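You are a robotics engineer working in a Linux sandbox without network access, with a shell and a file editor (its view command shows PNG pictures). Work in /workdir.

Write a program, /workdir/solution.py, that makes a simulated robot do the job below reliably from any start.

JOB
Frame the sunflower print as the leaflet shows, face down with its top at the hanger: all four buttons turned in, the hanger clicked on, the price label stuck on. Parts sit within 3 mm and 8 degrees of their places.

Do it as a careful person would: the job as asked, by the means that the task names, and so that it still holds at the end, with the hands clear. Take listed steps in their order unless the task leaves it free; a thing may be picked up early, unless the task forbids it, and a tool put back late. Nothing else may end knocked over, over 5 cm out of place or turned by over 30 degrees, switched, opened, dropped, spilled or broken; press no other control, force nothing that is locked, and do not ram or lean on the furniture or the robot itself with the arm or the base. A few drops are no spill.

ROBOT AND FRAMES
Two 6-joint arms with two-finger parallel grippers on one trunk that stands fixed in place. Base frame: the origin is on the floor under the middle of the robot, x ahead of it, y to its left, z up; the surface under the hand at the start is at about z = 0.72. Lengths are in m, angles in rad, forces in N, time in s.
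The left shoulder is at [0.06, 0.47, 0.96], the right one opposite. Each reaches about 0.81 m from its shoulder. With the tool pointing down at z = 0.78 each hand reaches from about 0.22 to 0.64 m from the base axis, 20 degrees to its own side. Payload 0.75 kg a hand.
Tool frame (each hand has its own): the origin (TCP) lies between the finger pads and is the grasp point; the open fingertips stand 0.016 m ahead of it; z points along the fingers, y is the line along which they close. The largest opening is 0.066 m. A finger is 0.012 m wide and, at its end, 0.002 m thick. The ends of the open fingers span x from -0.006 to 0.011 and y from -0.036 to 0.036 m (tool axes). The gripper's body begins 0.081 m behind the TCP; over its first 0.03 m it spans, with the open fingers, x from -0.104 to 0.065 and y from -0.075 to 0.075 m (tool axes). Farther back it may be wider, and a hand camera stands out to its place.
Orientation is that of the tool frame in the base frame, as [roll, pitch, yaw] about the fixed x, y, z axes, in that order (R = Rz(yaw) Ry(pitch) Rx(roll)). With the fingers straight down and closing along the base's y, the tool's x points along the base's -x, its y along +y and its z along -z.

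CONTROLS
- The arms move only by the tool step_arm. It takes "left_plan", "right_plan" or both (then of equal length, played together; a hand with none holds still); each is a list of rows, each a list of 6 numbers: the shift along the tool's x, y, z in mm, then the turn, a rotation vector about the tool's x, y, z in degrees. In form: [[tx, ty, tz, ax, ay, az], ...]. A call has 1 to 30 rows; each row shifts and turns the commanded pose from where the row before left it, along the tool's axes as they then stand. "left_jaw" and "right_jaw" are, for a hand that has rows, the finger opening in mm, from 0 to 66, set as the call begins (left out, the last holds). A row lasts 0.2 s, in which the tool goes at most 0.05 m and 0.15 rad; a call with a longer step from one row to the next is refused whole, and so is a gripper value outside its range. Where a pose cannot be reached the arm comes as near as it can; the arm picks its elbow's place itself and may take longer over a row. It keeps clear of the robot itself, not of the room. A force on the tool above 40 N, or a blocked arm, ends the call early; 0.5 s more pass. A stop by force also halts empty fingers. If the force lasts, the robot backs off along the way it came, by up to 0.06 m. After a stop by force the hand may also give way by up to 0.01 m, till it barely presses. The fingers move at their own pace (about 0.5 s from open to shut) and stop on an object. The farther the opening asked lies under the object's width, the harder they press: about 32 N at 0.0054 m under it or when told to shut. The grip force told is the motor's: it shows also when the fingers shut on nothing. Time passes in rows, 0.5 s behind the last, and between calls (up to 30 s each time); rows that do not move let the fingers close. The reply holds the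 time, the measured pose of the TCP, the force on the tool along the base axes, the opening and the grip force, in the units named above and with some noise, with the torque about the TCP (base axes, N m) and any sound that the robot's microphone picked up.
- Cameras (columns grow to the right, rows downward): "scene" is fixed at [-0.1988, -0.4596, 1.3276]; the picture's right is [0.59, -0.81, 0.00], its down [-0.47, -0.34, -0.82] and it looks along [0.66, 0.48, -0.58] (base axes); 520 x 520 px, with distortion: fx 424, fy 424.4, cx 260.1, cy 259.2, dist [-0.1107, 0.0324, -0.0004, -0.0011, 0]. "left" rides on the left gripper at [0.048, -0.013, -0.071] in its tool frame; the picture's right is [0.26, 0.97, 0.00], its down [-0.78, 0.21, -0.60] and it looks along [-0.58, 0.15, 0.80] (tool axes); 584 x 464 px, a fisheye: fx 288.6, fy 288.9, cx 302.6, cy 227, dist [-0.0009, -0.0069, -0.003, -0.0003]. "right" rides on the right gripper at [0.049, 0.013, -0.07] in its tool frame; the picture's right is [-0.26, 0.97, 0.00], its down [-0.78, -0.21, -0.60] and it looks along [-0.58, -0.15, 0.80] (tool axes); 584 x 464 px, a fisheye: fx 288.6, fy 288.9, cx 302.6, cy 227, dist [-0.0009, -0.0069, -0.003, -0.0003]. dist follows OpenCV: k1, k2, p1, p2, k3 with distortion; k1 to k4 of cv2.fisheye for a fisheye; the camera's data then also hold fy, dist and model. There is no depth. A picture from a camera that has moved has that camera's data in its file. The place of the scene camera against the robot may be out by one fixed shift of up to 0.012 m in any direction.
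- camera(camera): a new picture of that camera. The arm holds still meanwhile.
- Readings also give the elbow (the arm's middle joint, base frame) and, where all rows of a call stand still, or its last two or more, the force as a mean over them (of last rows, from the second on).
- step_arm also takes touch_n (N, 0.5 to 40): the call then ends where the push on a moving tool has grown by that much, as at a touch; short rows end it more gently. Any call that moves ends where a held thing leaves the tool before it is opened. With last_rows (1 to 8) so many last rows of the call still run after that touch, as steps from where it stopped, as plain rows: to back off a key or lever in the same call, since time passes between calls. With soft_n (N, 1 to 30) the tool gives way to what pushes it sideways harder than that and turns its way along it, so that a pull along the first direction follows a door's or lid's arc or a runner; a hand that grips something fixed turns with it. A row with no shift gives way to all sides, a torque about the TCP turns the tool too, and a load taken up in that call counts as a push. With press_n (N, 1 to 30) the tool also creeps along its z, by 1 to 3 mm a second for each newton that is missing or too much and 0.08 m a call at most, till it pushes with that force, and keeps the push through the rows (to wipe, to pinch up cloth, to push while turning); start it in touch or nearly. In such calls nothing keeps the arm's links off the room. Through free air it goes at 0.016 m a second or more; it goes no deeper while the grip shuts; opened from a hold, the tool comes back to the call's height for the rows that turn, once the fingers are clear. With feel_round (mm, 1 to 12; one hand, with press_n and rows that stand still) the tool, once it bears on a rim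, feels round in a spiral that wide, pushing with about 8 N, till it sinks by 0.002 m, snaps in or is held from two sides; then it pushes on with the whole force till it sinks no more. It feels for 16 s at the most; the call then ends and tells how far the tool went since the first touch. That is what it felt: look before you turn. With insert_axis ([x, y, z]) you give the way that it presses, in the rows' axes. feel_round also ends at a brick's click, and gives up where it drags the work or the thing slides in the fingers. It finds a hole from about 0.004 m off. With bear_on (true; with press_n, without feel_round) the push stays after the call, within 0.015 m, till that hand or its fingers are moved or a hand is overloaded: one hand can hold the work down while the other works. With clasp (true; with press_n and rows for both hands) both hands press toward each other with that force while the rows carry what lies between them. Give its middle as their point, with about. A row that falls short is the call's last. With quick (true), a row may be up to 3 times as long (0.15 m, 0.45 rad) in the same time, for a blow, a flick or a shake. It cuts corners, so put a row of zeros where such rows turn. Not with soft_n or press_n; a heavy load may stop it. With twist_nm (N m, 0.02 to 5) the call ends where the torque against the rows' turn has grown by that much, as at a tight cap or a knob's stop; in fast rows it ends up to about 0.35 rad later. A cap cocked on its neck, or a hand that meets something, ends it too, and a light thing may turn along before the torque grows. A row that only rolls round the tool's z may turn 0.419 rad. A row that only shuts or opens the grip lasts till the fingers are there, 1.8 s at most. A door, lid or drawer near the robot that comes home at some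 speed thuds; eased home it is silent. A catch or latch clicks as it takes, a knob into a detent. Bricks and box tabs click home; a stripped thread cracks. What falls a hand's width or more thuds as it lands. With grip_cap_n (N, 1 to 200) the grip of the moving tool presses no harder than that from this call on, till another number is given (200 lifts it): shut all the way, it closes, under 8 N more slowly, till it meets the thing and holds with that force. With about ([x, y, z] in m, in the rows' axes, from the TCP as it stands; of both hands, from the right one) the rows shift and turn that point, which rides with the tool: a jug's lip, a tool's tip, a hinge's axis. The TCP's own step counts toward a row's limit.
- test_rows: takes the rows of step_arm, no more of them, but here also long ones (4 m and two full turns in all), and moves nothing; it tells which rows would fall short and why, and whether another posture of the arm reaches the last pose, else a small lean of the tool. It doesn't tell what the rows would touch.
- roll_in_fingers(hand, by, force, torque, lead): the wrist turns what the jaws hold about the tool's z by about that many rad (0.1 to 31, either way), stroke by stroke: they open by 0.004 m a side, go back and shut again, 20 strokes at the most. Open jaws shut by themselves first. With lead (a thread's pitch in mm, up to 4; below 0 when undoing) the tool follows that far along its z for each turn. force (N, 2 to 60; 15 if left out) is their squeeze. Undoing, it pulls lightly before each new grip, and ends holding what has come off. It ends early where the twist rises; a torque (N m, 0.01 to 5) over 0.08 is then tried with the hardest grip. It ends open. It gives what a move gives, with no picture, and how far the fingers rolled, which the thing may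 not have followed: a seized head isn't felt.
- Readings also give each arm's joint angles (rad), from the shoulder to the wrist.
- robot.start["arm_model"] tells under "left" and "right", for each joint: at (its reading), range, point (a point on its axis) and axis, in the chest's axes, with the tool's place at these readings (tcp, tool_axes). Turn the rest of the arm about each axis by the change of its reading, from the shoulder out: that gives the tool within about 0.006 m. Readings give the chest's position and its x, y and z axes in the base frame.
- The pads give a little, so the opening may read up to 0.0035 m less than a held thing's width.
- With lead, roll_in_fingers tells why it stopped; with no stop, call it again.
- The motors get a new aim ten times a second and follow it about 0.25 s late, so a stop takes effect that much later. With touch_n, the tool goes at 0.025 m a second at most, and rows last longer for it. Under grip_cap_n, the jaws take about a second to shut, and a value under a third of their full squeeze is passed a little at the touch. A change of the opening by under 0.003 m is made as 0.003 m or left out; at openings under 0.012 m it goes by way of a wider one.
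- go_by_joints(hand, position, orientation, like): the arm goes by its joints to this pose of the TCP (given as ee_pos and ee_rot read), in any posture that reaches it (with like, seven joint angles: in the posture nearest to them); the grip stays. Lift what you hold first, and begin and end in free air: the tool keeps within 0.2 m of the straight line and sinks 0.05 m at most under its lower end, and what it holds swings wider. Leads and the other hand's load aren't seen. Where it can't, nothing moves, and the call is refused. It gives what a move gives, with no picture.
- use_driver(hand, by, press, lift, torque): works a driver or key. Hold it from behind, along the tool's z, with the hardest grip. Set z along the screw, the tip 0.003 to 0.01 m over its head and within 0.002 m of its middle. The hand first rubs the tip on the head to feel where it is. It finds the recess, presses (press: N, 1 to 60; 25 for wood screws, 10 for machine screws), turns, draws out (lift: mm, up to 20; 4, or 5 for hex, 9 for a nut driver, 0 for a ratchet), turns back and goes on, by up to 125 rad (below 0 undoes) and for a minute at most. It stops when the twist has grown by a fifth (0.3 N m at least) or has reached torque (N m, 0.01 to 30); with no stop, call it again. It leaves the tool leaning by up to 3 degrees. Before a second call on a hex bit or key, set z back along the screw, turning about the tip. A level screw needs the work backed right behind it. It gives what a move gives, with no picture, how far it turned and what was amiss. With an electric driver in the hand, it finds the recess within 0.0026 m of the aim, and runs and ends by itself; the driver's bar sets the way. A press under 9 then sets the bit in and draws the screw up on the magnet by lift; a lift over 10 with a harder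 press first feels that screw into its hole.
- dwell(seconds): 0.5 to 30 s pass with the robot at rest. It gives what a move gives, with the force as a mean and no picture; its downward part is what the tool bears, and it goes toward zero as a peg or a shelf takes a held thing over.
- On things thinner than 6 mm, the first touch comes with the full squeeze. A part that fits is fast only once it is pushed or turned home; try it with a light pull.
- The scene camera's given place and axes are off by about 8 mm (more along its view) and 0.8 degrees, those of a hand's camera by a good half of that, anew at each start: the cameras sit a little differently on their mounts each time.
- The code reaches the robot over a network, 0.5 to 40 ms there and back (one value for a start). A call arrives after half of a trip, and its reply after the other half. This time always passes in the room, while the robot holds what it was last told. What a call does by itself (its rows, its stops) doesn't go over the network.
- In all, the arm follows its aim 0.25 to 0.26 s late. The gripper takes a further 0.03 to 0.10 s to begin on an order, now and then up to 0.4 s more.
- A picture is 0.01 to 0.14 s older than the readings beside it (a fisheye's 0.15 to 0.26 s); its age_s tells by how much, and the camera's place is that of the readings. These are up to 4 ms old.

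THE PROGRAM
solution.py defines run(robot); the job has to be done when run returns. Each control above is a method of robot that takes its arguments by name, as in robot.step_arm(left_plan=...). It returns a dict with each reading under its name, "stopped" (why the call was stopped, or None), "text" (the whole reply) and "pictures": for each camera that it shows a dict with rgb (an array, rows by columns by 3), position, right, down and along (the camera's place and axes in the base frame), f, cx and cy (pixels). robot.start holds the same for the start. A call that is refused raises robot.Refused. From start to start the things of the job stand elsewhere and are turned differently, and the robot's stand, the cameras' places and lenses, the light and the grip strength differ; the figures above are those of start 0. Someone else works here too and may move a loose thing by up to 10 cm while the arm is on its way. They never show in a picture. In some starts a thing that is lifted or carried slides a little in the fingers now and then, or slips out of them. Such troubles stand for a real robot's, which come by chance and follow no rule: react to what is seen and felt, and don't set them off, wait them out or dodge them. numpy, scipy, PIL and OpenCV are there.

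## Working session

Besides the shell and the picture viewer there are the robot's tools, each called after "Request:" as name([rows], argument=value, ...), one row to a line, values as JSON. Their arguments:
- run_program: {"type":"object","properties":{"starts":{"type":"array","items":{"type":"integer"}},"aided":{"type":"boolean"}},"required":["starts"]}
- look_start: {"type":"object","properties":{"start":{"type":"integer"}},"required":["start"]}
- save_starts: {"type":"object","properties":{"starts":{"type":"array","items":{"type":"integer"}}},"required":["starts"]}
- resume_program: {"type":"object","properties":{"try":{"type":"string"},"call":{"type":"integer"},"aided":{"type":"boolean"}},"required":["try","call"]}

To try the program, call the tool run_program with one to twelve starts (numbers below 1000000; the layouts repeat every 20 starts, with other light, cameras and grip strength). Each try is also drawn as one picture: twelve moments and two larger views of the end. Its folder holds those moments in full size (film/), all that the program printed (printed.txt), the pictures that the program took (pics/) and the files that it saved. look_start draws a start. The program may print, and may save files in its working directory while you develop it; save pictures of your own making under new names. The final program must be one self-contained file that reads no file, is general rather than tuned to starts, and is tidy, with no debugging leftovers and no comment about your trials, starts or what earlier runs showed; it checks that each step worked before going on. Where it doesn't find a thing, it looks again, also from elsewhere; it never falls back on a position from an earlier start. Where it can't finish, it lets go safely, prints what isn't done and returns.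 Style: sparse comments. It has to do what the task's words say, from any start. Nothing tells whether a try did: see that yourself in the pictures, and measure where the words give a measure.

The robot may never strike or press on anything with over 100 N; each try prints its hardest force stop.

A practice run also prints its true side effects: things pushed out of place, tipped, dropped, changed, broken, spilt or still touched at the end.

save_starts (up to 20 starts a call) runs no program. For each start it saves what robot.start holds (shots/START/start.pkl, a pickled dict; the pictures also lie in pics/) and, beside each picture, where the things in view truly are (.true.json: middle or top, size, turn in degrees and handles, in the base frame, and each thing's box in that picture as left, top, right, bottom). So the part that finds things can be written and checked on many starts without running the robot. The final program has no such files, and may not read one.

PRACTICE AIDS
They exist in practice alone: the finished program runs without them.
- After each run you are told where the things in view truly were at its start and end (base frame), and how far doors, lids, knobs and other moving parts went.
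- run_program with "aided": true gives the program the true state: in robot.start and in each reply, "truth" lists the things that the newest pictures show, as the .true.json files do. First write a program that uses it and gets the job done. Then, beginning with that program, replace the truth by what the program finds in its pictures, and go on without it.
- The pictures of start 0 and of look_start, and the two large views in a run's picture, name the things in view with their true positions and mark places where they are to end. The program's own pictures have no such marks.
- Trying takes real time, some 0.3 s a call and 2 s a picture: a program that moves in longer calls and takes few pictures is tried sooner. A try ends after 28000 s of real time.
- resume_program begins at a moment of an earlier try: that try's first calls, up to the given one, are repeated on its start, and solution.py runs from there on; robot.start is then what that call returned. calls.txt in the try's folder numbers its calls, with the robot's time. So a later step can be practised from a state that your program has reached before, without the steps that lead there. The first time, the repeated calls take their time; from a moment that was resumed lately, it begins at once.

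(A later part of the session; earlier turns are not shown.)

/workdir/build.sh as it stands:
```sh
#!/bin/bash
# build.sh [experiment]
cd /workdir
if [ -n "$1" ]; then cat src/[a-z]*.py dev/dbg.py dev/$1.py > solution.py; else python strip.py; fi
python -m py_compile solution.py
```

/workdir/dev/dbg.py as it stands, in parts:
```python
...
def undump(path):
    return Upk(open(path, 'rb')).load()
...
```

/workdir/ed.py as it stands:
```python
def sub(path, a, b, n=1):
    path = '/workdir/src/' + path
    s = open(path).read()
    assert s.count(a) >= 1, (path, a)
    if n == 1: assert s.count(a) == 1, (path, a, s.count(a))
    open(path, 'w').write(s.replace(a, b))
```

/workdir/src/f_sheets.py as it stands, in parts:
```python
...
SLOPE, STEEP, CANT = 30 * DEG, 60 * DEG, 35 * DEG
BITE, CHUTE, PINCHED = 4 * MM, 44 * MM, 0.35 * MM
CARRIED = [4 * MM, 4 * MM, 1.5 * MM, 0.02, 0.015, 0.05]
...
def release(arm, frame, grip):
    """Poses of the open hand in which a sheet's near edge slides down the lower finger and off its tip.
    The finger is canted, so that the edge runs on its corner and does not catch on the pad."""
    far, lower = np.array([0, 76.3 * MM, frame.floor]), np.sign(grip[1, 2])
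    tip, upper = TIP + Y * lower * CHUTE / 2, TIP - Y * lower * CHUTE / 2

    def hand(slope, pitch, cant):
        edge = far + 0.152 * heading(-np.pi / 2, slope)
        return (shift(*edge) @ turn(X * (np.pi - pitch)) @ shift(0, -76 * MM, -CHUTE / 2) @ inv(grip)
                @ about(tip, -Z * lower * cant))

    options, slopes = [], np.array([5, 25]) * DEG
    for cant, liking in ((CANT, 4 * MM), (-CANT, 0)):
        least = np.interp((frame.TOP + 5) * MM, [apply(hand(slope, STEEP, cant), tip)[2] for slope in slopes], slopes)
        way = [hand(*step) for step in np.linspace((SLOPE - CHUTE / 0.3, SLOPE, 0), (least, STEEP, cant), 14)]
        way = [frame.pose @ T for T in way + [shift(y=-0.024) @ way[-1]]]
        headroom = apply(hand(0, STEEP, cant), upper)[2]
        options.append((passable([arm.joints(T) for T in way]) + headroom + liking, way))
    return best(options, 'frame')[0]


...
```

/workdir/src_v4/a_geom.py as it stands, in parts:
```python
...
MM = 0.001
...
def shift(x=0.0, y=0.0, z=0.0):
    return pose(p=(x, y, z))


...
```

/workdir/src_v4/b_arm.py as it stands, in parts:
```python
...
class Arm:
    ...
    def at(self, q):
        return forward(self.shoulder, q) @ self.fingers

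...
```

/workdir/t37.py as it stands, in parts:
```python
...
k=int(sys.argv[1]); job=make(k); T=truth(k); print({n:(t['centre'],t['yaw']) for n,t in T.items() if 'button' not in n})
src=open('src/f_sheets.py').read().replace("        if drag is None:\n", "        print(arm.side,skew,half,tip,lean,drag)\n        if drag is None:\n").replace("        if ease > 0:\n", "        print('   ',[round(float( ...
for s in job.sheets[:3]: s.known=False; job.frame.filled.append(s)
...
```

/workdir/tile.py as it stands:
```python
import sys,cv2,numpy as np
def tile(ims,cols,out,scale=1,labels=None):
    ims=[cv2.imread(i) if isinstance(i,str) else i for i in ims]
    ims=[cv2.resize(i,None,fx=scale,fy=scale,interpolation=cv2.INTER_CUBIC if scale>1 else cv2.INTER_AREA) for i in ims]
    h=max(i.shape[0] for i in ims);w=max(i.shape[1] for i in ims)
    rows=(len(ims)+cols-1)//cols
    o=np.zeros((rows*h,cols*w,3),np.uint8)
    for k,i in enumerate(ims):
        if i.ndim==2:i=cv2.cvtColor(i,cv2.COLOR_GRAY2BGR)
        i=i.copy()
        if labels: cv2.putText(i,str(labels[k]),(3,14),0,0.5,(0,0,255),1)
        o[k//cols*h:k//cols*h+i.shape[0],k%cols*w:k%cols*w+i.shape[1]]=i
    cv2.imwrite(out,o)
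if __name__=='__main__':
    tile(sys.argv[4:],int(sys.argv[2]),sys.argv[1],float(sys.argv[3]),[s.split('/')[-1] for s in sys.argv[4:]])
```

```bash
cd /workdir && ls runs | tail -15 && cat n.sh from.sh kl.py && cat dev/dbg.py
```

```text
076_start169
076_start172
076_start174
076_start175
076_start178
077_start172
077_start181
077_start186
077_start187
077_start190
077_start191
077_start193
077_start196
077_start197
077_start199
#!/bin/bash
# n.sh run pattern width tail
for R in $(ls -d /workdir/runs/$1 /workdir/runs/${1}_start* 2>/dev/null); do echo "== ${R##*/}"; grep -E "$2" $R/notes.txt | sed "s/'centre': //; s/'foot_top_z': //; s/np.float64//g; s/  */ /g" | cut -c1-${3:-190} | tail -${4:-400}; done
#!/bin/bash
# from.sh run checkpoint first last
cd /workdir
./build.sh from
echo "RUN, CP, FIRST, LAST = '$1', '$2', $3, $4" >> solution.py
grep "dumped $2\$" runs/$1/notes.txt
from lib import *
import sys
# kl.py run call [call..] : show kept views logged at these calls
run = glob.glob('/workdir/runs/%s' % sys.argv[1])[0]
K = undump(run + '/kept.pkl'); lines = [l for l in open(run + '/notes.txt').read().split('\n') if l.startswith('[') and not any(w in l for w in ('] STOPPED', '] SHORT', '] SOUND', ']   moved'))]
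a = [x for x in sys.argv[2:] if x[0] != '-']; k = float(a[0]); cols = int(a[1]); want = [int(x) for x in a[2:]]
ims, labs = [], []
for i, (v, things, n) in enumerate(K):
    c = int(lines[max(n - 1, 0)][1:].split()[0])
    if c in want:
        fix([v]); things = [t for t in things if hasattr(t, 'edges')]
        ims.append(over(v, things if '-n' not in sys.argv else [], k, crop='-c' in sys.argv and bool(things) and '-n' not in sys.argv)); labs.append('%d:%d' % (i, c))
print(labs); show(ims, cols, labels=labs)


# ---- development only
import pickle, time
np.set_printoptions(precision=4, suppress=True, linewidth=170)
LOGF = []
def note(*a):
    t = ' '.join('%.3f' % x if isinstance(x, (float, np.floating)) else str(x) for x in a)
    LOGF.append(t)
    if ROBOT: ROBOT[0].flush(t)
    else: print(t)
ROBOT = []
class Spy:
    def __init__(s, robot):
        s.r = robot; s.start = robot.start; s.Refused = robot.Refused; s.calls = 0; s.truth = {}; s.last = robot.start; s.t = robot.start.get('time', 0); s.f = open('notes.txt', 'w'); ROBOT[:] = [s]; s.take(robot.start)
    def flush(s, t): s.f.write('[%d %.0fs] %s\n' % (s.calls, s.t, t)); s.f.flush()
    def take(s, r):
        s.t = r.get('time', s.t)
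        for th in r.get('truth') or []:
            n = th['name']
            if n == 'sheet holder':
                near = [k for k, t in s.truth.items() if k.startswith(n) and length(np.subtract(t['centre'], th['centre'])[:2]) < 0.05]
                n = near[0] if near else n + str(len(s.truth))
            old = s.truth.get(n)
            if old and length(np.subtract(old['centre'], th['centre'])) > 0.012 and 'button' not in n: s.flush('  moved %s %s %s -> %s %s tilt %s' % (n, old['centre'], old.get('yaw'), th['centre'], th.get('yaw'), th.get('tilt'))) if hasattr(s, 'f') else 0
            s.truth[n] = th
    def __getattr__(s, n):
        f = getattr(s.r, n)
        def g(*a, **k):
            r = f(*a, **k); s.calls += 1; s.take(r)
            if n != 'camera': s.prev, s.last = s.last, r
            if r.get('stopped'): s.flush('STOPPED ' + str(r['stopped'])[:150])
            if 'out of reach' in r.get('text', '') and n != 'test_rows': s.flush('SHORT ' + r['text'][r['text'].index('out of reach'):][:150])
            for l in r.get('text', '').splitlines():
                if l.startswith('heard'): s.flush('SOUND ' + l[:100])
            return r
        return g
def tr(*names):
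    for n in names:
        t = ROBOT[0].truth.get(n)
        note('  truth', n, t and {k: t[k] for k in ('centre', 'yaw', 'tilt', 'foot_top_z', 'now') if k in t})
class Pk(pickle.Pickler):
    def persistent_id(s, o):
        if isinstance(o, Spy): return 'robot'
        if isinstance(o, (type, type(note))) and globals().get(o.__name__) is o and o.__module__ == Spy.__module__: return 'c:' + o.__name__
    def reducer_override(s, o):
        if globals().get(type(o).__name__) is type(o) and type(o).__module__ == Spy.__module__:
            d = dict(o.__dict__)
            if isinstance(o, View): d['rgb'] = np.clip(d['rgb'].round(), 0, 255).astype(np.uint8) if d['arm'] is None else d['rgb'].astype(np.float16)
            import copyreg
            return copyreg._reconstructor, (type(o), object, None), d
        return NotImplemented
class Upk(pickle.Unpickler):
    def persistent_load(s, p): return (ROBOT[0] if ROBOT else None) if p == 'robot' else globals()[p[2:]]
def dump(o, name):
    with open(name + '.pkl', 'wb') as f: Pk(f).dump(o)
    if ROBOT: note('dumped', name)
def undump(path):
    return Upk(open(path, 'rb')).load()
def fix(views):
    for v in views: v.rgb = v.rgb.astype(np.float32)
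    return views
LAGS = []
_play = Arm.play
def play(self, aims, jaw=None):
    q0 = self.q; r = _play(self, aims, jaw)
    LAGS.append((self.side, q0, np.array(aims), self.q, ROBOT[0].last.get(self.side + '_ft_force') if ROBOT else 0)); return r
Arm.play = play
import copy
KEPT = []
def keep(view, things):
    v = copy.copy(view); v.arm = None
    KEPT.append((v, [copy.copy(t) for t in things], len(LOGF)))
    for t in KEPT[-1][1]:
        if hasattr(t, 'filled'): t.filled = list(t.filled)
def checkpoint(job, name):
    dump((job, ROBOT[0].calls, ROBOT[0].truth), name)
def restore(path):
    job, ROBOT[0].calls, ROBOT[0].truth = undump(path); return job
def experiment(body):
    def run(robot):
        robot = Spy(robot)
        try: body(robot)
        except Exception as e:
            note('CRASH', type(e).__name__, e, [(f.name, f.lineno) for f in traceback.extract_tb(e.__traceback__)][2:])
        finally: dump(KEPT, 'kept'); dump(LAGS, 'lags')
    return run
def trh(sheet):
    hs = [t for n, t in ROBOT[0].truth.items() if n.startswith('sheet holder')]
    if not hs: return
    t = min(hs, key=lambda t: length(np.array(t['centre'])[:2] - sheet.holder.pose[:2, 3]))
    note('  holder', t['centre'], t['yaw'], t['tilt'])
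def trl(name='price label'):
    if name not in ROBOT[0].truth: return
    h, f = ROBOT[0].truth[name], ROBOT[0].truth['picture frame']
    note('  true in frame', name, (apply(inv(flat(*f['centre'][:2], f['yaw'] * DEG)), h['centre']) / MM).round(1), h['yaw'] - f['yaw'], h['tilt'], h['foot_top_z'], f['centre'], f['yaw'])
def extra(r): return [l for l in r['text'].split('\n') if l[:4] not in ('left', 'righ', 'ches', 'time', 'stop')]
_settle = Arm.settle
def settle(self, goal, point=TIP, *a, **k):
    _settle(self, goal, point, *a, **k); note('settle', length(apply(goal, point) - apply(self.pose, point)) / MM)
Arm.settle = settle
import traceback
```

```bash
cd /workdir && grep -v settle runs/077_start190/notes.txt | cut -c1-220 | sed -n 1,70p; cat runs/077_start190/printed.txt | tail -20; ls runs/077_start190 runs/077_start190/film
```

```text
[5 8s] sight left 0.875 [np.float64(0.85), np.float64(0.81)] [ 0.441  -0.0541  0.73  ]
[5 8s] calibrated [0.4]
[7 14s] sight left 0.873 [np.float64(0.96)] [ 0.4522 -0.0378  0.7223]
[7 14s] calibrated [1. 1.]
[9 20s] sight left 0.842 [np.float64(0.9)] [ 0.4489 -0.0369  0.7221]
[9 20s] calibrated [1.1 1.5 1.2]
[11 25s] sight left 0.850 [np.float64(0.89)] [ 0.4516 -0.0381  0.7182]
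[11 25s] calibrated [1.8 1.7 1.6 1.3]
[14 33s] sight left 0.845 [np.float64(0.89)] [ 0.4536 -0.0369  0.7205]
[14 33s] calibrated [1.7 1.6 2.  1.3 1.5]
[14 33s] fingers 1.000 [-1.3656  1.0073  3.8107  1.8598 -0.1972 -2.8244]
[14 33s] calibrated [1.6 2.  1.8 1.3 1.5 1.4]
[23 58s] sight right 0.849 [np.float64(0.94), np.float64(0.88)] [ 0.4311 -0.066   0.7088]
[23 58s] calibrated [1.3 2.1 1.7 1.5 1.6 0.4 1.4]
[25 64s] sight right 0.893 [np.float64(0.94)] [ 0.4676 -0.0314  0.7292]
[25 64s] calibrated [1.3 2.1 1.7 1.5 1.6 0.4 0.7 1.4]
[28 77s] sight right 0.871 [np.float64(0.91)] [ 0.457  -0.0353  0.7202]
[28 77s] calibrated [1.2 2.1 1.6 1.7 1.7 0.5 1.  1.4 1.4]
[30 84s] sight right 0.869 [np.float64(0.96)] [ 0.453  -0.0364  0.7205]
[30 84s] calibrated [1.2 2.1 1.6 1.6 1.7 1.1 0.8 1.7 1.7 1.4]
[32 89s] sight right 0.856 [np.float64(1.0)] [ 0.4522 -0.0375  0.7201]
[32 89s] calibrated [1.3 2.1 1.7 1.6 1.7 1.2 0.7 1.8 1.5 0.9 1.4]
[32 89s] fingers 0.907 [ 6.0232 -1.3053  3.9713  0.0435  0.1494  6.648 ]
[32 89s] calibrated [1.2 2.1 1.6 1.6 1.7 1.3 0.7 1.8 1.5 0.9 1.4 2.7]
[39 108s] stock glass pane 0.586 [0.445 0.35 ] -120.000
[39 108s] stock window mat 0.465 [ 0.495 -0.355] -78.000
[39 108s] stock sunflower print 0.528 [0.62  0.335] -90.000
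[39 108s] stock backing board 0.521 [ 0.625 -0.315] -72.000
[39 108s] stock label feeder 0.540 [ 0.335 -0.315] -72.000
[39 108s] stock leaflet 0.665 [0.805 0.025] -90.000
[39 108s] dumped step0
[39 108s] best frame 0.379
[42 120s] frame 0.884 [0.88, 0.88] [452.2931 -38.8225 719.7753] -75.383
[56 140s] frame 0.907 [0.93, 0.93] [404.9669  -0.0201 719.8827] -89.971
[58 151s] dumped step1
[60 157s] find glass pane [np.float64(0.83), np.float64(0.64)] [0.4451 0.3503 0.801 ] -118.863
[60 157s]   truth glass pane None
[60 157s] best frame 1.010
[60 157s] option left 0 1 0 0 0 0.387
[60 157s] best frame 1.010
[60 157s] option left 0 -1 0 0 0 0.364
[60 157s] best frame 1.005
[60 157s] option left 15 1 0 0 0 0.273
[60 157s] best frame 1.017
[60 157s] option left 15 -1 0 0 0 0.303
[60 157s] best frame 1.017
[60 157s] option left -15 1 0 0 0 0.186
[60 157s] best frame 1.013
[60 157s] option left -15 -1 0 0 0 0.193
[60 157s] best glass pane 103.870
[66 170s] gap 1.700 [ 0.481  -0.3863 -1.0737  7.5475  1.2686  0.9205]
[68 177s] STOPPED stopped in row 16 (left hand): the held thing left the tool; the commanded pose is now the measured one
[74 196s] watch [0.85 0.13] [10.5  0.6  0.7 -7.8  2.5 78.7] at [11.6 11.  77.7] frame [402.8   0.6 720.5] -89.662
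[74 196s] TROUBLE bring_sheet the glass pane is not seen in the hand 
[83 227s] frame 0.898 [0.94, 0.94] [403.3486   1.0267 720.6532] -89.701
[86 238s] find glass pane [np.float64(0.21), np.float64(0.05)] [0.4418 0.3584 0.8014] -125.347
[86 238s]   truth glass pane None
[88 242s] find glass pane [np.float64(0.08), np.float64(0.07)] [0.4635 0.3567 0.8029] -118.542
[88 242s]   truth glass pane None
[90 245s] find glass pane [np.float64(0.21), np.float64(0.18)] [0.4386 0.3083 0.81  ] -77.005
[90 245s]   truth glass pane None
[104 279s] stock glass pane 0.471 [0.435 0.24 ] -78.000
[106 283s] find glass pane [np.float64(0.31), np.float64(0.34)] [0.4303 0.2206 0.8019] -67.273
[106 283s]   truth glass pane None
[106 283s] TROUBLE bring_sheet the glass pane was not found 
[109 293s] frame 0.899 [0.94, 0.94] [404.764    1.1481 720.9794] -89.719
[112 303s] find glass pane [np.float64(0.17), np.float64(0.25)] [0.4287 0.2206 0.8025] -90.354
[112 303s]   truth glass pane None
[114 306s] find glass pane [np.float64(0.31), np.float64(0.34)] [0.4338 0.2216 0.8023] -68.058
[114 306s]   truth glass pane None
Trying again, since the glass pane is not seen in the hand.
Trying again, since the glass pane was not found.
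Trying again, since the glass pane was not found.
Stopped, since the glass pane was not found. Not done: laying in the glass pane, tidying up, laying in the window mat, laying in the sunflower print, laying in the backing board, turning in the bottom button, turning in the top button, turning in the right button, turning in the left button, clicking on the hanger, sticking on the label, the last check.
runs/077_start190:
calls.txt
film
film.png
kept.pkl
lags.pkl
notes.txt
pics
printed.txt
solution.py
step0.pkl
step1.pkl

runs/077_start190/film:
00_0s.png
01_20s.png
02_46s.png
03_64s.png
04_84s.png
05_116s.png
06_140s.png
07_190s.png
08_232s.png
09_277s.png
10_355s.png
11_412s.png
```

```bash
cd /workdir && grep -l "held thing left" runs/*/notes.txt | while read f; do echo "$f: $(grep 'held thing left' $f | cut -c1-60 | tr '\n' ' ')"; done; sed -n 66,72p runs/077_start190/calls.txt | cut -c1-200; ls runs | wc -l
```

```text
runs/021_start7/notes.txt: [174 356s] STOPPED stopped in row 4 (left hand): the held th 
runs/059_start112/notes.txt: [297 652s] STOPPED stopped in row 3 (left hand): the held th 
runs/073_start150/notes.txt: [195 530s] STOPPED stopped in row 18 (left hand): the held t 
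runs/077_start190/notes.txt: [68 177s] STOPPED stopped in row 16 (left hand): the held th 
runs/077_start199/notes.txt: [394 869s] STOPPED stopped in row 6 (left hand): the held th 
66 169.9 s step_arm
67 172.2 s step_arm
68 176.9 s step_arm
69 177.6 s go_by_joints
70 184.5 s step_arm
71 190.1 s step_arm
72 195.9 s step_arm
145
```

View /workdir/runs/077_start190/film/08_232s.png

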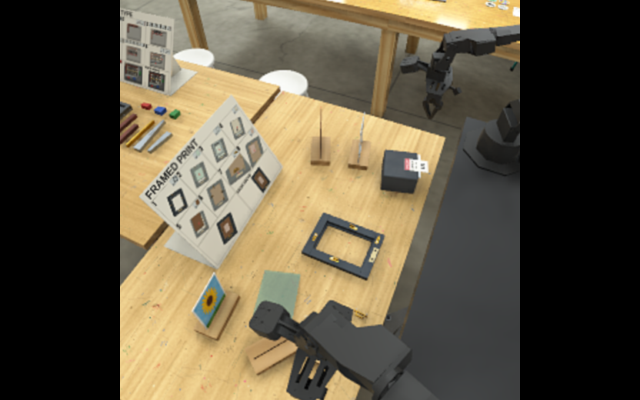

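```bash
cd /workdir && for r in 059_start112 073_start150 077_start199; do echo "== $r"; grep -v "settle\|best\|option" runs/$r/notes.txt | grep -B7 -A12 "held thing left" | cut -c1-200; done
```

```text
== 059_start112
[293 646s] frame 0.943 [0.39, 0.39] [413.5068  -2.7769 719.8613] -79.541
[293 646s] button left button 0.992 1.000 0.308 true 0.000
[297 652s]   moved picture frame [0.417, -0.003, 0.728] -79.0 -> [0.43, 0.0, 0.728] -84.0 tilt 0
[297 652s]   moved glass pane [0.418, -0.003, 0.726] -79.0 -> [0.431, 0.0, 0.726] -84.0 tilt 0
[297 652s]   moved window mat [0.418, -0.003, 0.729] -79.0 -> [0.431, 0.0, 0.729] -84.0 tilt 0
[297 652s]   moved sunflower print [0.418, -0.003, 0.731] -79.0 -> [0.431, 0.0, 0.731] -84.0 tilt 0
[297 652s]   moved backing board [0.418, -0.003, 0.733] -79.0 -> [0.431, 0.0, 0.733] -84.0 tilt 0
[297 652s] STOPPED stopped in row 3 (left hand): the held thing left the tool; the commanded pose is now the measured one
[303 662s] frame 0.876 [0.26, 0.5] [427.5111   3.1221 719.9522] -84.582
[303 662s] button left button 1.000 1.000 0.171 true 0.100
[318 691s] frame 0.918 [0.5, 0.5] [434.7715   2.9585 720.6546] -77.867
[318 691s] button left button 0.999 1.000 89.745 true 90.000
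[320 699s] dumped step17
[323 709s] frame 0.916 [0.43, 0.43] [433.6865   2.3298 719.3885] -77.860
[327 717s]   moved picture frame [0.439, 0.004, 0.728] -77.0 -> [0.487, 0.005, 0.728] -84.0 tilt 0
[327 717s]   moved glass pane [0.439, 0.003, 0.726] -77.0 -> [0.486, 0.004, 0.726] -84.0 tilt 0
[327 717s]   moved window mat [0.439, 0.003, 0.729] -77.0 -> [0.486, 0.005, 0.729] -84.0 tilt 0
[327 717s]   moved sunflower print [0.439, 0.003, 0.731] -77.0 -> [0.486, 0.004, 0.731] -84.0 tilt 0
[327 717s]   moved backing board [0.439, 0.003, 0.733] -77.0 -> [0.486, 0.005, 0.733] -84.0 tilt 0
[331 732s] frame 0.925 [0.96, 0.96] [482.7362   3.9315 719.6064] -84.174
== 073_start150
[187 508s]   moved sunflower print [0.45, 0.247, 0.857] 32.0 -> [0.429, 0.005, 0.799] -85.0 tilt 30
[190 513s] watch [0.91 0.14] [  3.1   3.9   4.3 -31.  -17.   10.9] at [ 4.7 10.1 82.2] frame [407.8   1.  720.1] -89.530
[190 513s]   true in frame sunflower print [-9. 22. 81.] 5.000 30 [0.76, 0.841] [0.407, -0.004, 0.728] -90.000
[190 513s] TROUBLE bring_sheet the sunflower print is not seen in the hand 
[191 515s]   moved sunflower print [0.429, 0.005, 0.801] -85.0 -> [0.429, 0.004, 0.828] -85.0 tilt 30
[194 525s]   moved sunflower print [0.429, 0.004, 0.829] -85.0 -> [0.421, 0.302, 0.879] 73.0 tilt 102
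[195 530s]   moved sunflower print [0.421, 0.302, 0.879] 73.0 -> [0.354, 0.264, 0.74] -161.0 tilt 172
[195 530s] STOPPED stopped in row 18 (left hand): the held thing left the tool; the commanded pose is now the measured one
[195 530s] SOUND heard: thud
[201 549s] frame 0.920 [1.0, 1.0] [412.1158   0.2498 720.0316] -89.789
[210 582s] watch [0.95 0.14] [  5.6   9.1   2.2 -23.6   5.6  15.1] at [ 5.4  7.  87.5] frame [407.7   0.5 719.3] -89.633
[210 582s]   true in frame sunflower print [-268.  -53.   20.] -71.000 174 [0.73, 0.75] [0.407, -0.004, 0.728] -90.000
[210 582s] TROUBLE bring_sheet the sunflower print is not seen in the hand 
[217 607s] END
[217 607s] dumped kept
[217 607s] dumped lags
== 077_start199
[359 767s] TROUBLE set_hanger the picture hanger is not seen in the hand 
[368 798s] frame 0.931 [0.97, 0.97] [480.4245  -8.1466 719.9552] -90.335
[374 817s] frame 0.992 [0.43, 0.43] [478.8661  -8.9366 719.3221] -90.273
[377 824s] watch [0.82 0.75] [ 0.2 -0.8 -1.9 -8.4 15.4 -2.9] at [ -1.6 -91.2  43.5] frame [479.1  -9.1 719.7] -90.263
[382 828s] watch [0.83 0.67] [ 0.1 -0.  -1.6 -1.4 13.3 -3.8] at [ -0.2 -91.7  27.2] frame [479.1  -8.8 719.4] -90.197
[382 828s] TROUBLE set_hanger the picture hanger is not seen in the hand 
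[390 857s] frame 0.930 [0.97, 0.97] [480.6393  -8.3274 719.6909] -90.389
[394 869s] STOPPED stopped in row 6 (left hand): the held thing left the tool; the commanded pose is now the measured one
[394 869s] SOUND heard: thud
[398 879s] frame 0.991 [0.41, 0.3] [479.0814  -8.8678 719.4272] -90.331
[401 886s] watch [0.78 0.57] [ 0.1  2.1 -0.4 -0.7  6.  -0.7] at [ -0.3 -87.5  46.2] frame [475.3  -9.2 719.4] -90.315
[401 886s] TROUBLE set_hanger the picture hanger is not seen in the hand 
[410 915s] frame 0.927 [0.95, 0.95] [480.2423  -8.0906 720.6554] -90.196
[415 929s] glints [[242.0, 380.0]] [0.15]
[417 933s] hanger 0.648 [0.86, 0.65] [0.2389 0.3757 0.7234] 80.069
[417 933s]   truth picture hanger None
[417 933s] TROUBLE set_hanger the picture hanger is out of reach 
[420 939s] END
[420 939s] dumped kept
[420 939s] dumped lags
```

```bash
cd /workdir && cat dev/from.py dev/full.py; ./from.sh 077_start190 step1 2 3; cat t57.py; ls runs/077_start190/pics | head -50
```

```text
@experiment
def run(robot):
    job = restore('/workdir/runs/%s/%s.pkl' % (RUN, CP))
    steps = agenda(job)
    for k, (_, step, *things) in list(enumerate(steps))[FIRST:LAST + 1]:
        attempt(job, step, *things)
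        checkpoint(job, 'step%d' % k)
    note('END')
_run = run
@experiment
def run(robot):
    _run(robot)
    note('END')
[58 151s] dumped step1
from lib import *
run = '/workdir/runs/076_start172'
L = undump(run + '/lags.pkl'); job = undump(run + '/step15.pkl')[0]
calls = [l.split() for l in open(run + '/calls.txt')]
steps = [int(c[0]) for c in calls if c[-1] == 'step_arm']
K = undump(run + '/kept.pkl')
# walk lags in order, counting calls
n = 0
for side, q0, aims, q1, F in L[-75:]:
    arm = job.left if side == 'left' else job.right
    print(side[0], len(aims), (arm.at(q1)[:3, 3] / MM).round(1), q1.round(2), 'aim-q', ((aims[-1] - q1) / MM).round(0), np.round(F, 1))
000_left.json
000_left.png
000_right.json
000_right.png
000_scene.json
000_scene.png
006_left.json
006_left.png
009_left.json
009_left.png
012_left.json
012_left.png
015_left.json
015_left.png
019_left.json
019_left.png
022_left.json
022_left.png
025_left.json
025_left.png
028_left.json
028_left.png
032_right.json
032_right.png
035_right.json
035_right.png
040_right.json
040_right.png
043_right.json
043_right.png
046_right.json
046_right.png
049_right.json
049_right.png
051_right.json
051_right.png
054_right.json
054_right.png
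059_right.json
059_right.png
076_right.json
076_right.png
081_left.json
081_left.png
097_left.json
097_left.png
098_right.json
098_right.png
109_left.json
109_left.png
```

Request:
resume_program(try="077_start190", call=58, aided=true)

```text
start 190: the program ran to its end; ended at 404 s after 98 calls; force stops 0; side effects: none; picture: runs/078_start190/film.png
truly, at the start (base frame, m): picture frame middle [0.447, -0.045, 0.728], turned -76.0 degrees; glass pane middle [0.445, 0.341, 0.802], turned -117.0 degrees; window mat middle [0.486, -0.365, 0.802], turned -77.0 degrees; sunflower print middle [0.619, 0.322, 0.802], turned -86.0 degrees; backing board middle [0.618, -0.326, 0.802], turned -67.0 degrees; price label middle [0.284, -0.335, 0.795], turned -74.0 degrees; picture hanger middle [0.283, 0.167, 0.725], turned 175.0 degrees; label feeder middle [0.327, -0.323, 0.757], turned -74.0 degrees; left turn button middle [0.435, 0.014, 0.741], turned to 0.0 degrees (shut 0.0, open 90.0); sheet holder middle [0.484, -0.366, 0.731], turned -77.0 degrees; top turn button middle [0.377, -0.116, 0.741], turned to 0.0 degrees (shut 0.0, open 90.0); right turn button middle [0.46, -0.105, 0.741], turned to 0.0 degrees (shut 0.0, open 90.0); hanger block middle [0.34, 0.29, 0.729], turned -90.0 degrees; bottom turn button middle [0.526, -0.005, 0.741], turned to 0.0 degrees (shut 0.0, open 90.0); sheet holder middle [0.618, -0.326, 0.731], turned -67.0 degrees
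truly, at the end (base frame, m): picture frame middle [0.4, -0.006, 0.728], turned -90.0 degrees; glass pane middle [0.454, 0.253, 0.739], turned -173.0 degrees; window mat middle [0.486, -0.365, 0.802], turned -77.0 degrees; sunflower print middle [0.619, 0.322, 0.802], turned -86.0 degrees; backing board middle [0.618, -0.326, 0.802], turned -67.0 degrees; price label middle [0.284, -0.335, 0.795], turned -74.0 degrees; picture hanger middle [0.283, 0.167, 0.725], turned 175.0 degrees; label feeder middle [0.327, -0.323, 0.757], turned -74.0 degrees; hanger block middle [0.34, 0.29, 0.729], turned -90.0 degrees; sheet holder middle [0.444, 0.342, 0.731], turned -118.0 degrees; sheet holder middle [0.484, -0.366, 0.731], turned -77.0 degrees; left turn button middle [0.402, 0.055, 0.741], turned to 0.0 degrees (shut 0.0, open 90.0); bottom turn button middle [0.486, 0.014, 0.741], turned to 0.0 degrees (shut 0.0, open 90.0); top turn button middle [0.314, -0.057, 0.741], turned to 0.0 degrees (shut 0.0, open 90.0); sheet holder middle [0.621, 0.322, 0.731], turned -86.0 degrees; right turn button middle [0.397, -0.066, 0.741], turned to 0.0 degrees (shut 0.0, open 90.0)
truly, parts that move: left turn button turns from 0 (shut) to 90 (open) degrees: 0 at the start, 0 to 0 on the way, 0 at the end; top turn button turns from 0 (shut) to 90 (open) degrees: 0 at the start, 0 to 0 on the way, 0 at the end; right turn button turns from 0 (shut) to 90 (open) degrees: 0 at the start, 0 to 0 on the way, 0 at the end; bottom turn button turns from 0 (shut) to 90 (open) degrees: 0 at the start, 0 to 0 on the way, 0 at the end
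Trying again, since the glass pane is not seen in the hand.
Trying again, since the glass pane was not found.
Trying again, since the glass pane was not found.
```

```bash
cd /workdir && grep -v "settle\|best\|option" runs/078_start190/notes.txt | head -20 | cut -c1-200; cat lib.py; grep -v "settle\|best\|option" runs/073_start150/notes.txt | grep -A1 "watch" | head -40 | cut -c1-170
```

```text
[60 157s] find glass pane [np.float64(0.84), np.float64(0.64)] [0.4448 0.3499 0.8007] -117.320
[60 157s]   truth glass pane {'centre': [0.445, 0.341, 0.802], 'yaw': -117.0, 'tilt': 89, 'foot_top_z': [0.726, 0.878]}
[64 168s] gap 1.700 [ 0.9659  0.6467 -0.1731  3.3634  2.4845  0.0612]
[65 170s]   moved glass pane [0.445, 0.341, 0.802] -117.0 -> [0.443, 0.342, 0.818] -118.0 tilt 89
[65 170s]   holder [0.444, 0.342, 0.731] -118.000 0
[66 175s]   moved glass pane [0.443, 0.342, 0.818] -118.0 -> [0.454, 0.253, 0.739] -173.0 tilt 167
[66 175s] STOPPED stopped in row 15 (left hand): the held thing left the tool; the commanded pose is now the measured one
[72 194s] watch [0.86 0.15] [12.1  0.9  0.4 -5.8 -0.1 69.3] at [12.  10.9 79.7] frame [402.8   0.5 720.5] -89.678
[72 194s]   true in frame glass pane [-259.   54.   19.] -83.000 167 [0.72, 0.758] [0.4, -0.006, 0.728] -90.000
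[72 194s] TROUBLE bring_sheet the glass pane is not seen in the hand 
[81 225s] frame 0.901 [0.94, 0.94] [403.7057   0.8445 720.9613] -89.731
[84 236s] find glass pane [np.float64(0.18), np.float64(0.06)] [0.4326 0.3575 0.8056] -126.071
[84 236s]   truth glass pane {'centre': [0.454, 0.253, 0.739], 'yaw': -173.0, 'tilt': 167, 'foot_top_z': [0.72, 0.758]}
[86 239s] find glass pane [np.float64(0.08), np.float64(0.15)] [0.3872 0.3139 0.8043] -95.429
[86 239s]   truth glass pane {'centre': [0.454, 0.253, 0.739], 'yaw': -173.0, 'tilt': 167, 'foot_top_z': [0.72, 0.758]}
[88 243s] find glass pane [np.float64(0.19), np.float64(0.12)] [0.4223 0.3542 0.8015] -90.534
[88 243s]   truth glass pane {'centre': [0.454, 0.253, 0.739], 'yaw': -173.0, 'tilt': 167, 'foot_top_z': [0.72, 0.758]}
[102 276s] stock glass pane 0.437 [0.41 0.28] -78.000
[104 281s] find glass pane [np.float64(0.08), np.float64(0.31)] [0.3734 0.257  0.7986] -95.036
[104 281s]   truth glass pane {'centre': [0.454, 0.253, 0.739], 'yaw': -173.0, 'tilt': 167, 'foot_top_z': [0.72, 0.758]}
import glob
for _f in sorted(glob.glob('/workdir/src/[a-z]*.py'))+['/workdir/dev/dbg.py']: exec(compile(open(_f).read(),_f,'exec'))
from tile import tile
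def show(ims,cols=1,out='/workdir/v/a.png',scale=1,labels=None): tile([np.ascontiguousarray(np.clip(i,0,255).astype(np.uint8)[...,::-1]) if i.ndim==3 else np.clip(i,0,255).astype(np.uint8) for i in ims],cols,out,scale,labels)
def big(v,k=1): return cv2.resize(np.clip(v.rgb,0,255).astype(np.uint8),None,fx=k,fy=k,interpolation=cv2.INTER_CUBIC)
def draw(im,uv,col=(255,0,0),k=1):
    for u,v in uv:
        if np.isfinite(u) and abs(u)<3000 and abs(v)<3000: cv2.circle(im,(int(round(((u+.5)*k-.5)*8)),int(round(((v+.5)*k-.5)*8))),5,col,-1,cv2.LINE_AA,3)
    return im
def over(v,things,k=2,crop=True,pad=25):
    im=big(v,k); U=[]
    for t,col in zip(things,[(255,0,0),(0,0,255),(0,255,0),(255,0,255),(0,255,255)]*3):
        eye=apply(inv(t.pose),v.pose[:3,3]); P=t.edges(eye)[0]
        if not len(P): continue
        P=P[~shadowed(P,eye,t.solids)]; uv=v.project(apply(t.pose,P)); U.append(uv); draw(im,uv[v.sees(uv)],col,k)
    if crop:
        U=np.concatenate(U); a=np.maximum((U.min(0)-pad)*k,0).astype(int); b=((U.max(0)+pad)*k).astype(int); im=im[a[1]:b[1],a[0]:b[0]]
    return im
def last(k=None,n=1):
    r=sorted(glob.glob('/workdir/runs/*_start%s'%('*' if k is None else k))); return r[-n]
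[67 194s] watch [0.78 0.97] [ -2.    0.4   1.4  -9.3   4.1 -50.7] at [-1.9 12.9 79.3] frame [401.   -2.2 717.8] -90.157
[67 194s]   true in frame glass pane [-2. 13. 79.] 2.000 30 [0.759, 0.84] [0.4, -0.006, 0.728] -90.000
--
[72 198s] watch [0.81 0.96] [-0.3  0.1 -0.   0.1  0.1  0.2] at [-1.   5.7 62.9] frame [400.5  -1.8 717.8] -90.167
[72 198s]   true in frame glass pane [ 0.  6. 63.] 0.000 31 [0.738, 0.828] [0.4, -0.006, 0.728] -90.000
--
[80 205s] watch [0.81 0.95] [ 0.2  0.3  0.  -0.1  0.3 -2.9] at [-0.8  4.7 54.3] frame [400.2  -2.1 718.1] -90.088
[80 205s]   true in frame glass pane [ 0.  5. 55.] 0.000 31 [0.73, 0.819] [0.4, -0.006, 0.728] -90.000
--
[83 209s] watch [0.82 0.86] [ 0.2  0.2  0.1 -0.2  0.4 -0.9] at [-1.   9.9 46.7] frame [404.6   0.4 717.9] -90.090
[83 209s]   true in frame glass pane [ 1. 10. 47.] -1.000 30 [0.727, 0.806] [0.404, -0.003, 0.728] -90.000
--
[108 284s] watch [0.98 0.87] [-1.3  2.9  0.6 -1.3 -3.1  3.3] at [-1.1 10.7 82.4] frame [409.6   1.5 720.3] -89.556
[108 284s]   true in frame window mat [-1. 10. 82.] 0.000 31 [0.762, 0.842] [0.405, -0.004, 0.728] -90.000
--
[119 294s] watch [0.95 0.88] [ 0.7 -0.1  0.   0.   0.2  1.9] at [ 0.9  4.3 63.4] frame [409.7   0.6 719.8] -89.649
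[119 294s]   true in frame window mat [ 1.  4. 63.] 0.000 31 [0.738, 0.828] [0.405, -0.004, 0.728] -90.000
[127 301s] watch [0.95 0.83] [ 0.  -0.4 -0.   0.1  0.8 -0.1] at [ 1.3  4.3 53.7] frame [410.8   1.5 720.6] -89.458
[127 301s]   true in frame window mat [ 1.  5. 54.] 0.000 31 [0.73, 0.819] [0.405, -0.004, 0.728] -90.000
[130 304s] watch [0.96 0.9 ] [-0.4  0.3 -0.   0.1  0.4  1.3] at [ 1.   9.9 46.2] frame [412.7   0.3 720.3] -89.219
[130 304s]   true in frame window mat [ 1. 10. 46.] 0.000 30 [0.727, 0.805] [0.408, -0.005, 0.728] -90.000
--
[154 378s] watch [0.93 0.15] [ 2.3 -1.   0.7 -7.3  1.6 61.3] at [ 2.1 14.7 84. ] frame [407.7   0.5 718.5] -89.729
[154 378s]   true in frame sunflower print [-6. 16. 83.] 4.000 30 [0.763, 0.843] [0.407, -0.004, 0.728] -90.000
--
[172 446s] watch [0.92 0.12] [ 5.  -0.   0.2 -0.6 -0.4 15.4] at [ 5.5 14.6 85.8] frame [407.8   0.7 718.7] -89.646
[172 446s]   true in frame sunflower print [-9. 22. 81.] 5.000 30 [0.761, 0.842] [0.407, -0.004, 0.728] -90.000
--
[190 513s] watch [0.91 0.14] [  3.1   3.9   4.3 -31.  -17.   10.9] at [ 4.7 10.1 82.2] frame [407.8   1.  720.1] -89.530
[190 513s]   true in frame sunflower print [-9. 22. 81.] 5.000 30 [0.76, 0.841] [0.407, -0.004, 0.728] -90.000
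--
[210 582s] watch [0.95 0.14] [  5.6   9.1   2.2 -23.6   5.6  15.1] at [ 5.4  7.  87.5] frame [407.7   0.5 719.3] -89.633
[210 582s]   true in frame sunflower print [-268.  -53.   20.] -71.000 174 [0.73, 0.75] [0.407, -0.004, 0.728] -90.000
```

```bash
cd /workdir && grep -h "moved glass pane" runs/07[3-6]*/notes.txt | grep "0.802\] " | cut -c1-130 | head -30; cat > t60.py <<'E'
from lib import *
run = '/workdir/runs/078_start190'
L = undump(run + '/lags.pkl'); job = undump('/workdir/runs/077_start190/step1.pkl')[0]
for side, q0, aims, q1, F in L[:9]:
    arm = job.left if side == 'left' else job.right
    print(side[0], len(aims), (arm.at(q0)[:3, 3] / MM).round(1), (arm.at(q1)[:3, 3] / MM).round(1), q1.round(2), 'aim-q', ((aims[-1] - q1) / MM).round(0), np.round(F, 1))
    if len(aims) > 25:
        for a in aims[:20]: T = arm.at(a); print('    ', (T[:3, 3] / MM).round(0), T[:3, 2].round(2), T[:3, 1].round(2))
E
python t60.py
```

```text
[63 159s]   moved glass pane [0.439, 0.305, 0.802] -77.0 -> [0.436, 0.305, 0.836] -77.0 tilt 89
[65 170s]   moved glass pane [0.396, 0.353, 0.802] -73.0 -> [0.394, 0.353, 0.837] -73.0 tilt 89
[66 180s]   moved glass pane [0.371, 0.345, 0.802] -79.0 -> [0.371, 0.345, 0.834] -79.0 tilt 89
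[62 163s]   moved glass pane [0.495, 0.304, 0.802] -83.0 -> [0.493, 0.304, 0.835] -83.0 tilt 89
[61 171s]   moved glass pane [0.443, 0.342, 0.802] -116.0 -> [0.442, 0.344, 0.833] -116.0 tilt 90
[66 169s]   moved glass pane [0.468, 0.332, 0.802] -75.0 -> [0.467, 0.334, 0.836] -75.0 tilt 90
[61 162s]   moved glass pane [0.465, 0.325, 0.802] -96.0 -> [0.462, 0.327, 0.834] -96.0 tilt 89
[64 179s]   moved glass pane [0.445, 0.047, 0.855] -55.0 -> [0.416, -0.001, 0.802] -90.0 tilt 31
[67 164s]   moved glass pane [0.465, 0.305, 0.802] -79.0 -> [0.464, 0.305, 0.836] -79.0 tilt 89
[63 157s]   moved glass pane [0.446, 0.35, 0.802] -121.0 -> [0.445, 0.351, 0.835] -122.0 tilt 89
[67 166s]   moved glass pane [0.439, 0.347, 0.802] -107.0 -> [0.438, 0.347, 0.835] -107.0 tilt 89
[61 154s]   moved glass pane [0.437, 0.343, 0.802] -80.0 -> [0.436, 0.343, 0.835] -79.0 tilt 87
[68 154s]   moved glass pane [0.461, 0.318, 0.802] -75.0 -> [0.461, 0.317, 0.835] -75.0 tilt 89
[69 166s]   moved glass pane [0.433, 0.318, 0.802] -71.0 -> [0.43, 0.32, 0.834] -71.0 tilt 88
[58 156s]   moved glass pane [0.453, 0.32, 0.802] -80.0 -> [0.451, 0.321, 0.833] -79.0 tilt 90
[63 161s]   moved glass pane [0.441, 0.328, 0.802] -109.0 -> [0.441, 0.328, 0.835] -109.0 tilt 89
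[65 157s]   moved glass pane [0.43, 0.39, 0.802] -81.0 -> [0.428, 0.391, 0.833] -80.0 tilt 89
[66 176s]   moved glass pane [0.514, 0.316, 0.802] -81.0 -> [0.513, 0.317, 0.836] -80.0 tilt 89
[64 158s]   moved glass pane [0.469, 0.365, 0.802] -91.0 -> [0.468, 0.365, 0.834] -91.0 tilt 89
[72 175s]   moved glass pane [0.419, 0.304, 0.802] -92.0 -> [0.417, 0.305, 0.834] -92.0 tilt 88
l 25 [300.1 378.1 991.2] [382.3 420.7 886.9] [ 0.19 -0.07  2.5  -1.21  0.63  0.94] aim-q [ -1. -13.  -4. -12.   2.  10.] [ 1.4  0.8 -1.8]
l 33 [382.3 420.7 886.9] [443.7 353.3 921.9] [-0.29  0.22  1.76 -0.    1.15 -1.38] aim-q [ -1. -22.  -5.   0.  -1.  -1.] [ 3.3 -0.5  0.1]
     [387. 417. 891.] [ 0.47 -0.48 -0.74] [-0.09  0.81 -0.58]
     [388. 415. 891.] [ 0.46 -0.49 -0.74] [-0.1   0.81 -0.59]
     [389. 413. 892.] [ 0.45 -0.49 -0.75] [-0.11  0.8  -0.59]
     [390. 410. 893.] [ 0.44 -0.5  -0.75] [-0.12  0.79 -0.6 ]
     [391. 407. 894.] [ 0.42 -0.5  -0.75] [-0.13  0.79 -0.6 ]
     [392. 403. 895.] [ 0.4  -0.51 -0.76] [-0.14  0.78 -0.61]
     [394. 399. 896.] [ 0.38 -0.52 -0.76] [-0.16  0.78 -0.61]
     [395. 395. 897.] [ 0.36 -0.52 -0.77] [-0.19  0.77 -0.61]
     [396. 390. 898.] [ 0.33 -0.53 -0.78] [-0.22  0.76 -0.61]
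     [398. 385. 899.] [ 0.3  -0.53 -0.79] [-0.25  0.76 -0.6 ]
     [399. 380. 900.] [ 0.27 -0.53 -0.8 ] [-0.29  0.75 -0.59]
     [401. 375. 901.] [ 0.24 -0.52 -0.82] [-0.33  0.75 -0.57]
     [402. 371. 902.] [ 0.2  -0.51 -0.84] [-0.37  0.75 -0.55]
     [404. 367. 903.] [ 0.17 -0.49 -0.85] [-0.42  0.75 -0.51]
     [406. 363. 904.] [ 0.13 -0.47 -0.87] [-0.47  0.75 -0.47]
     [408. 360. 905.] [ 0.1  -0.44 -0.89] [-0.52  0.74 -0.43]
     [410. 358. 906.] [ 0.07 -0.41 -0.91] [-0.56  0.74 -0.38]
     [413. 356. 907.] [ 0.05 -0.37 -0.93] [-0.61  0.73 -0.32]
     [416. 355. 909.] [ 0.04 -0.33 -0.94] [-0.65  0.71 -0.27]
     [419. 354. 910.] [ 0.02 -0.29 -0.96] [-0.68  0.69 -0.23]
l 7 [443.7 353.3 921.9] [444.5 353.3 872.9] [-0.29  0.29  1.83 -0.    1.   -1.39] aim-q [ -1. -19.  -7.   0.  -1.   0.] [ 2.6 -0.6  0.2]
l 3 [444.5 353.3 872.9] [444.4 353.2 872.9] [-0.29  0.29  1.84 -0.    1.   -1.39] aim-q [ -1. -19.  -8.  -1.   3.   0.] [ 4.8 -1.5  0.7]
l 9 [444.4 353.2 872.9] [442.5 354.  906.3] [-0.29  0.24  1.79  0.    1.11 -1.39] aim-q [  0. -20. -12.  -2.  -2.   3.] [-2.1  1.3 -3. ]
l 69 [442.5 354.  906.3] [440.  299.2 926.4] [-0.53  0.25  1.71  0.25  1.16 -0.68] aim-q [-792.  503. -212. 1055.  -98. 3240.] [ 2.3 -0.3 -0.6]
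     [446. 350. 916.] [ 0.04 -0.   -1.  ] [-0.87  0.49 -0.03]
     [446. 348. 915.] [ 0.04  0.   -1.  ] [-0.85  0.52 -0.03]
     [446. 346. 915.] [ 0.04  0.01 -1.  ] [-0.83  0.56 -0.02]
     [446. 344. 915.] [ 0.04  0.02 -1.  ] [-0.81  0.59 -0.02]
     [446. 342. 916.] [ 0.04  0.03 -1.  ] [-0.78  0.63 -0.01]
     [445. 339. 916.] [ 0.05  0.04 -1.  ] [-0.74  0.67 -0.01]
     [445. 336. 917.] [ 0.05  0.05 -1.  ] [-0.7   0.72  0.  ]
     [445. 332. 918.] [ 0.06  0.07 -1.  ] [-0.64  0.77  0.01]
     [445. 328. 920.] [ 0.07  0.08 -0.99] [-0.58  0.82  0.03]
     [445. 323. 921.] [ 0.08  0.1  -0.99] [-0.5   0.86  0.04]
     [445. 317. 923.] [ 0.09  0.11 -0.99] [-0.41  0.91  0.07]
     [445. 312. 926.] [ 0.11  0.13 -0.99] [-0.31  0.94  0.09]
     [445. 305. 929.] [ 0.13  0.15 -0.98] [-0.2   0.97  0.12]
     [445. 298. 932.] [ 0.15  0.17 -0.97] [-0.09  0.98  0.16]
     [444. 291. 935.] [ 0.17  0.19 -0.97] [0.04 0.98 0.2 ]
     [444. 283. 939.] [ 0.2   0.21 -0.96] [0.16 0.96 0.24]
     [443. 274. 944.] [ 0.23  0.22 -0.95] [0.29 0.92 0.28]
     [442. 266. 948.] [ 0.26  0.24 -0.94] [0.4  0.86 0.32]
     [442. 257. 953.] [ 0.29  0.25 -0.93] [0.51 0.78 0.37]
     [440. 248. 958.] [ 0.32  0.26 -0.91] [0.6  0.69 0.4 ]
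l 57 [440.  299.2 926.4] [351.9   4.6 835.5] [-1.32  0.78  1.51  1.29  1.06  2.56] aim-q [ -0. -24.  -8.   8.   1.   2.] [ 0.9 -2.1 -1.1]
     [444. 294. 931.] [ 0.16  0.17 -0.97] [-0.03  0.98  0.17]
     [445. 293. 931.] [ 0.17  0.18 -0.97] [0.01 0.98 0.18]
     [445. 291. 931.] [ 0.17  0.18 -0.97] [0.04 0.98 0.19]
     [446. 289. 930.] [ 0.18  0.19 -0.97] [0.08 0.98 0.21]
     [447. 287. 930.] [ 0.19  0.19 -0.96] [0.12 0.97 0.22]
     [448. 284. 930.] [ 0.2   0.2  -0.96] [0.16 0.96 0.23]
     [448. 281. 930.] [ 0.21  0.21 -0.96] [0.22 0.94 0.25]
     [449. 277. 930.] [ 0.23  0.21 -0.95] [0.27 0.92 0.27]
     [451. 273. 930.] [ 0.24  0.22 -0.95] [0.33 0.9  0.29]
     [452. 269. 929.] [ 0.26  0.23 -0.94] [0.4  0.86 0.32]
     [453. 264. 929.] [ 0.28  0.23 -0.93] [0.47 0.81 0.35]
     [454. 258. 929.] [ 0.3   0.24 -0.92] [0.54 0.75 0.37]
     [456. 251. 930.] [ 0.32  0.25 -0.91] [0.61 0.68 0.4 ]
     [457. 244. 930.] [ 0.35  0.25 -0.9 ] [0.68 0.6  0.43]
     [458. 236. 930.] [ 0.38  0.26 -0.89] [0.74 0.5  0.46]
     [459. 227. 930.] [ 0.41  0.26 -0.88] [0.79 0.38 0.48]
     [460. 218. 931.] [ 0.44  0.26 -0.86] [0.83 0.26 0.5 ]
     [460. 208. 932.] [ 0.47  0.26 -0.85] [0.85 0.13 0.51]
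     [460. 197. 933.] [ 0.5   0.25 -0.83] [ 0.86 -0.01  0.51]
     [460. 186. 934.] [ 0.53  0.24 -0.81] [ 0.85 -0.15  0.51]
r 24 [ 299.3 -380.8  989.6] [444.7 -84.5 863. ] [0.57 0.71 1.27 0.69 1.16 1.34] aim-q [  1. -27.  -5.   5.  -4.  -1.] [ 4.9  3.  -0.5]
l 3 [351.7   4.5 835.9] [351.7   4.3 836. ] [-1.32  0.78  1.51  1.3   1.06  2.56] aim-q [ -1. -25.  -7.   5.   4.   5.] [ 0.2 -2.4 -0.8]
```

```bash
cd /workdir && cp -r src src_v5 && python - <<'E'
from ed import sub
sub('f_sheets.py', "BITE, CHUTE, PINCHED = 4 * MM,", "BITE, CHUTE, PINCHED = 18 * MM,")
sub('f_sheets.py', "[shift(y=-0.024) @ way[-1]]", "[shift(y=-0.032) @ way[-1]]")
E
./from.sh 077_start190 step1 2 3
```

```text
[58 151s] dumped step1
```

Request:
resume_program(try="077_start190", call=58, aided=true)

```text
start 190: the program ran to its end; ended at 238 s after 40 calls; force stops 0; side effects: none; picture: runs/079_start190/film.png
truly, at the start (base frame, m): picture frame middle [0.447, -0.045, 0.728], turned -76.0 degrees; glass pane middle [0.445, 0.341, 0.802], turned -117.0 degrees; window mat middle [0.486, -0.365, 0.802], turned -77.0 degrees; sunflower print middle [0.619, 0.322, 0.802], turned -86.0 degrees; backing board middle [0.618, -0.326, 0.802], turned -67.0 degrees; price label middle [0.284, -0.335, 0.795], turned -74.0 degrees; picture hanger middle [0.283, 0.167, 0.725], turned 175.0 degrees; label feeder middle [0.327, -0.323, 0.757], turned -74.0 degrees; left turn button middle [0.435, 0.014, 0.741], turned to 0.0 degrees (shut 0.0, open 90.0); sheet holder middle [0.484, -0.366, 0.731], turned -77.0 degrees; top turn button middle [0.377, -0.116, 0.741], turned to 0.0 degrees (shut 0.0, open 90.0); right turn button middle [0.46, -0.105, 0.741],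 turned to 0.0 degrees (shut 0.0, open 90.0); hanger block middle [0.34, 0.29, 0.729], turned -90.0 degrees; bottom turn button middle [0.526, -0.005, 0.741], turned to 0.0 degrees (shut 0.0, open 90.0); sheet holder middle [0.618, -0.326, 0.731], turned -67.0 degrees
truly, at the end (base frame, m): picture frame middle [0.405, -0.013, 0.728], turned -88.0 degrees; glass pane middle [0.405, -0.013, 0.726], turned -88.0 degrees; window mat middle [0.486, -0.365, 0.802], turned -77.0 degrees; sunflower print middle [0.619, 0.322, 0.802], turned -86.0 degrees; backing board middle [0.618, -0.326, 0.802], turned -67.0 degrees; price label middle [0.284, -0.335, 0.795], turned -74.0 degrees; picture hanger middle [0.283, 0.167, 0.725], turned 175.0 degrees; right turn button middle [0.406, -0.073, 0.741], turned to 0.0 degrees (shut 0.0, open 90.0); top turn button middle [0.322, -0.068, 0.741], turned to 0.0 degrees (shut 0.0, open 90.0); bottom turn button middle [0.49, 0.011, 0.741], turned to 0.0 degrees (shut 0.0, open 90.0); left turn button middle [0.405, 0.048, 0.741], turned to 0.0 degrees (shut 0.0, open 90.0); label feeder middle [0.327, -0.323, 0.757], turned -74.0 degrees; hanger block middle [0.34, 0.29, 0.729], turned -90.0 degrees; sheet holder middle [0.484, -0.366, 0.731], turned -77.0 degrees; sheet holder middle [0.618, -0.326, 0.731], turned -67.0 degrees; framing leaflet middle [0.795, 0.007, 0.853], turned -88.0 degrees
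truly, parts that move: left turn button turns from 0 (shut) to 90 (open) degrees: 0 at the start, 0 to 0 on the way, 0 at the end; top turn button turns from 0 (shut) to 90 (open) degrees: 0 at the start, 0 to 0 on the way, 0 at the end; right turn button turns from 0 (shut) to 90 (open) degrees: 0 at the start, 0 to 0 on the way, 0 at the end; bottom turn button turns from 0 (shut) to 90 (open) degrees: 0 at the start, 0 to 0 on the way, 0 at the end
```

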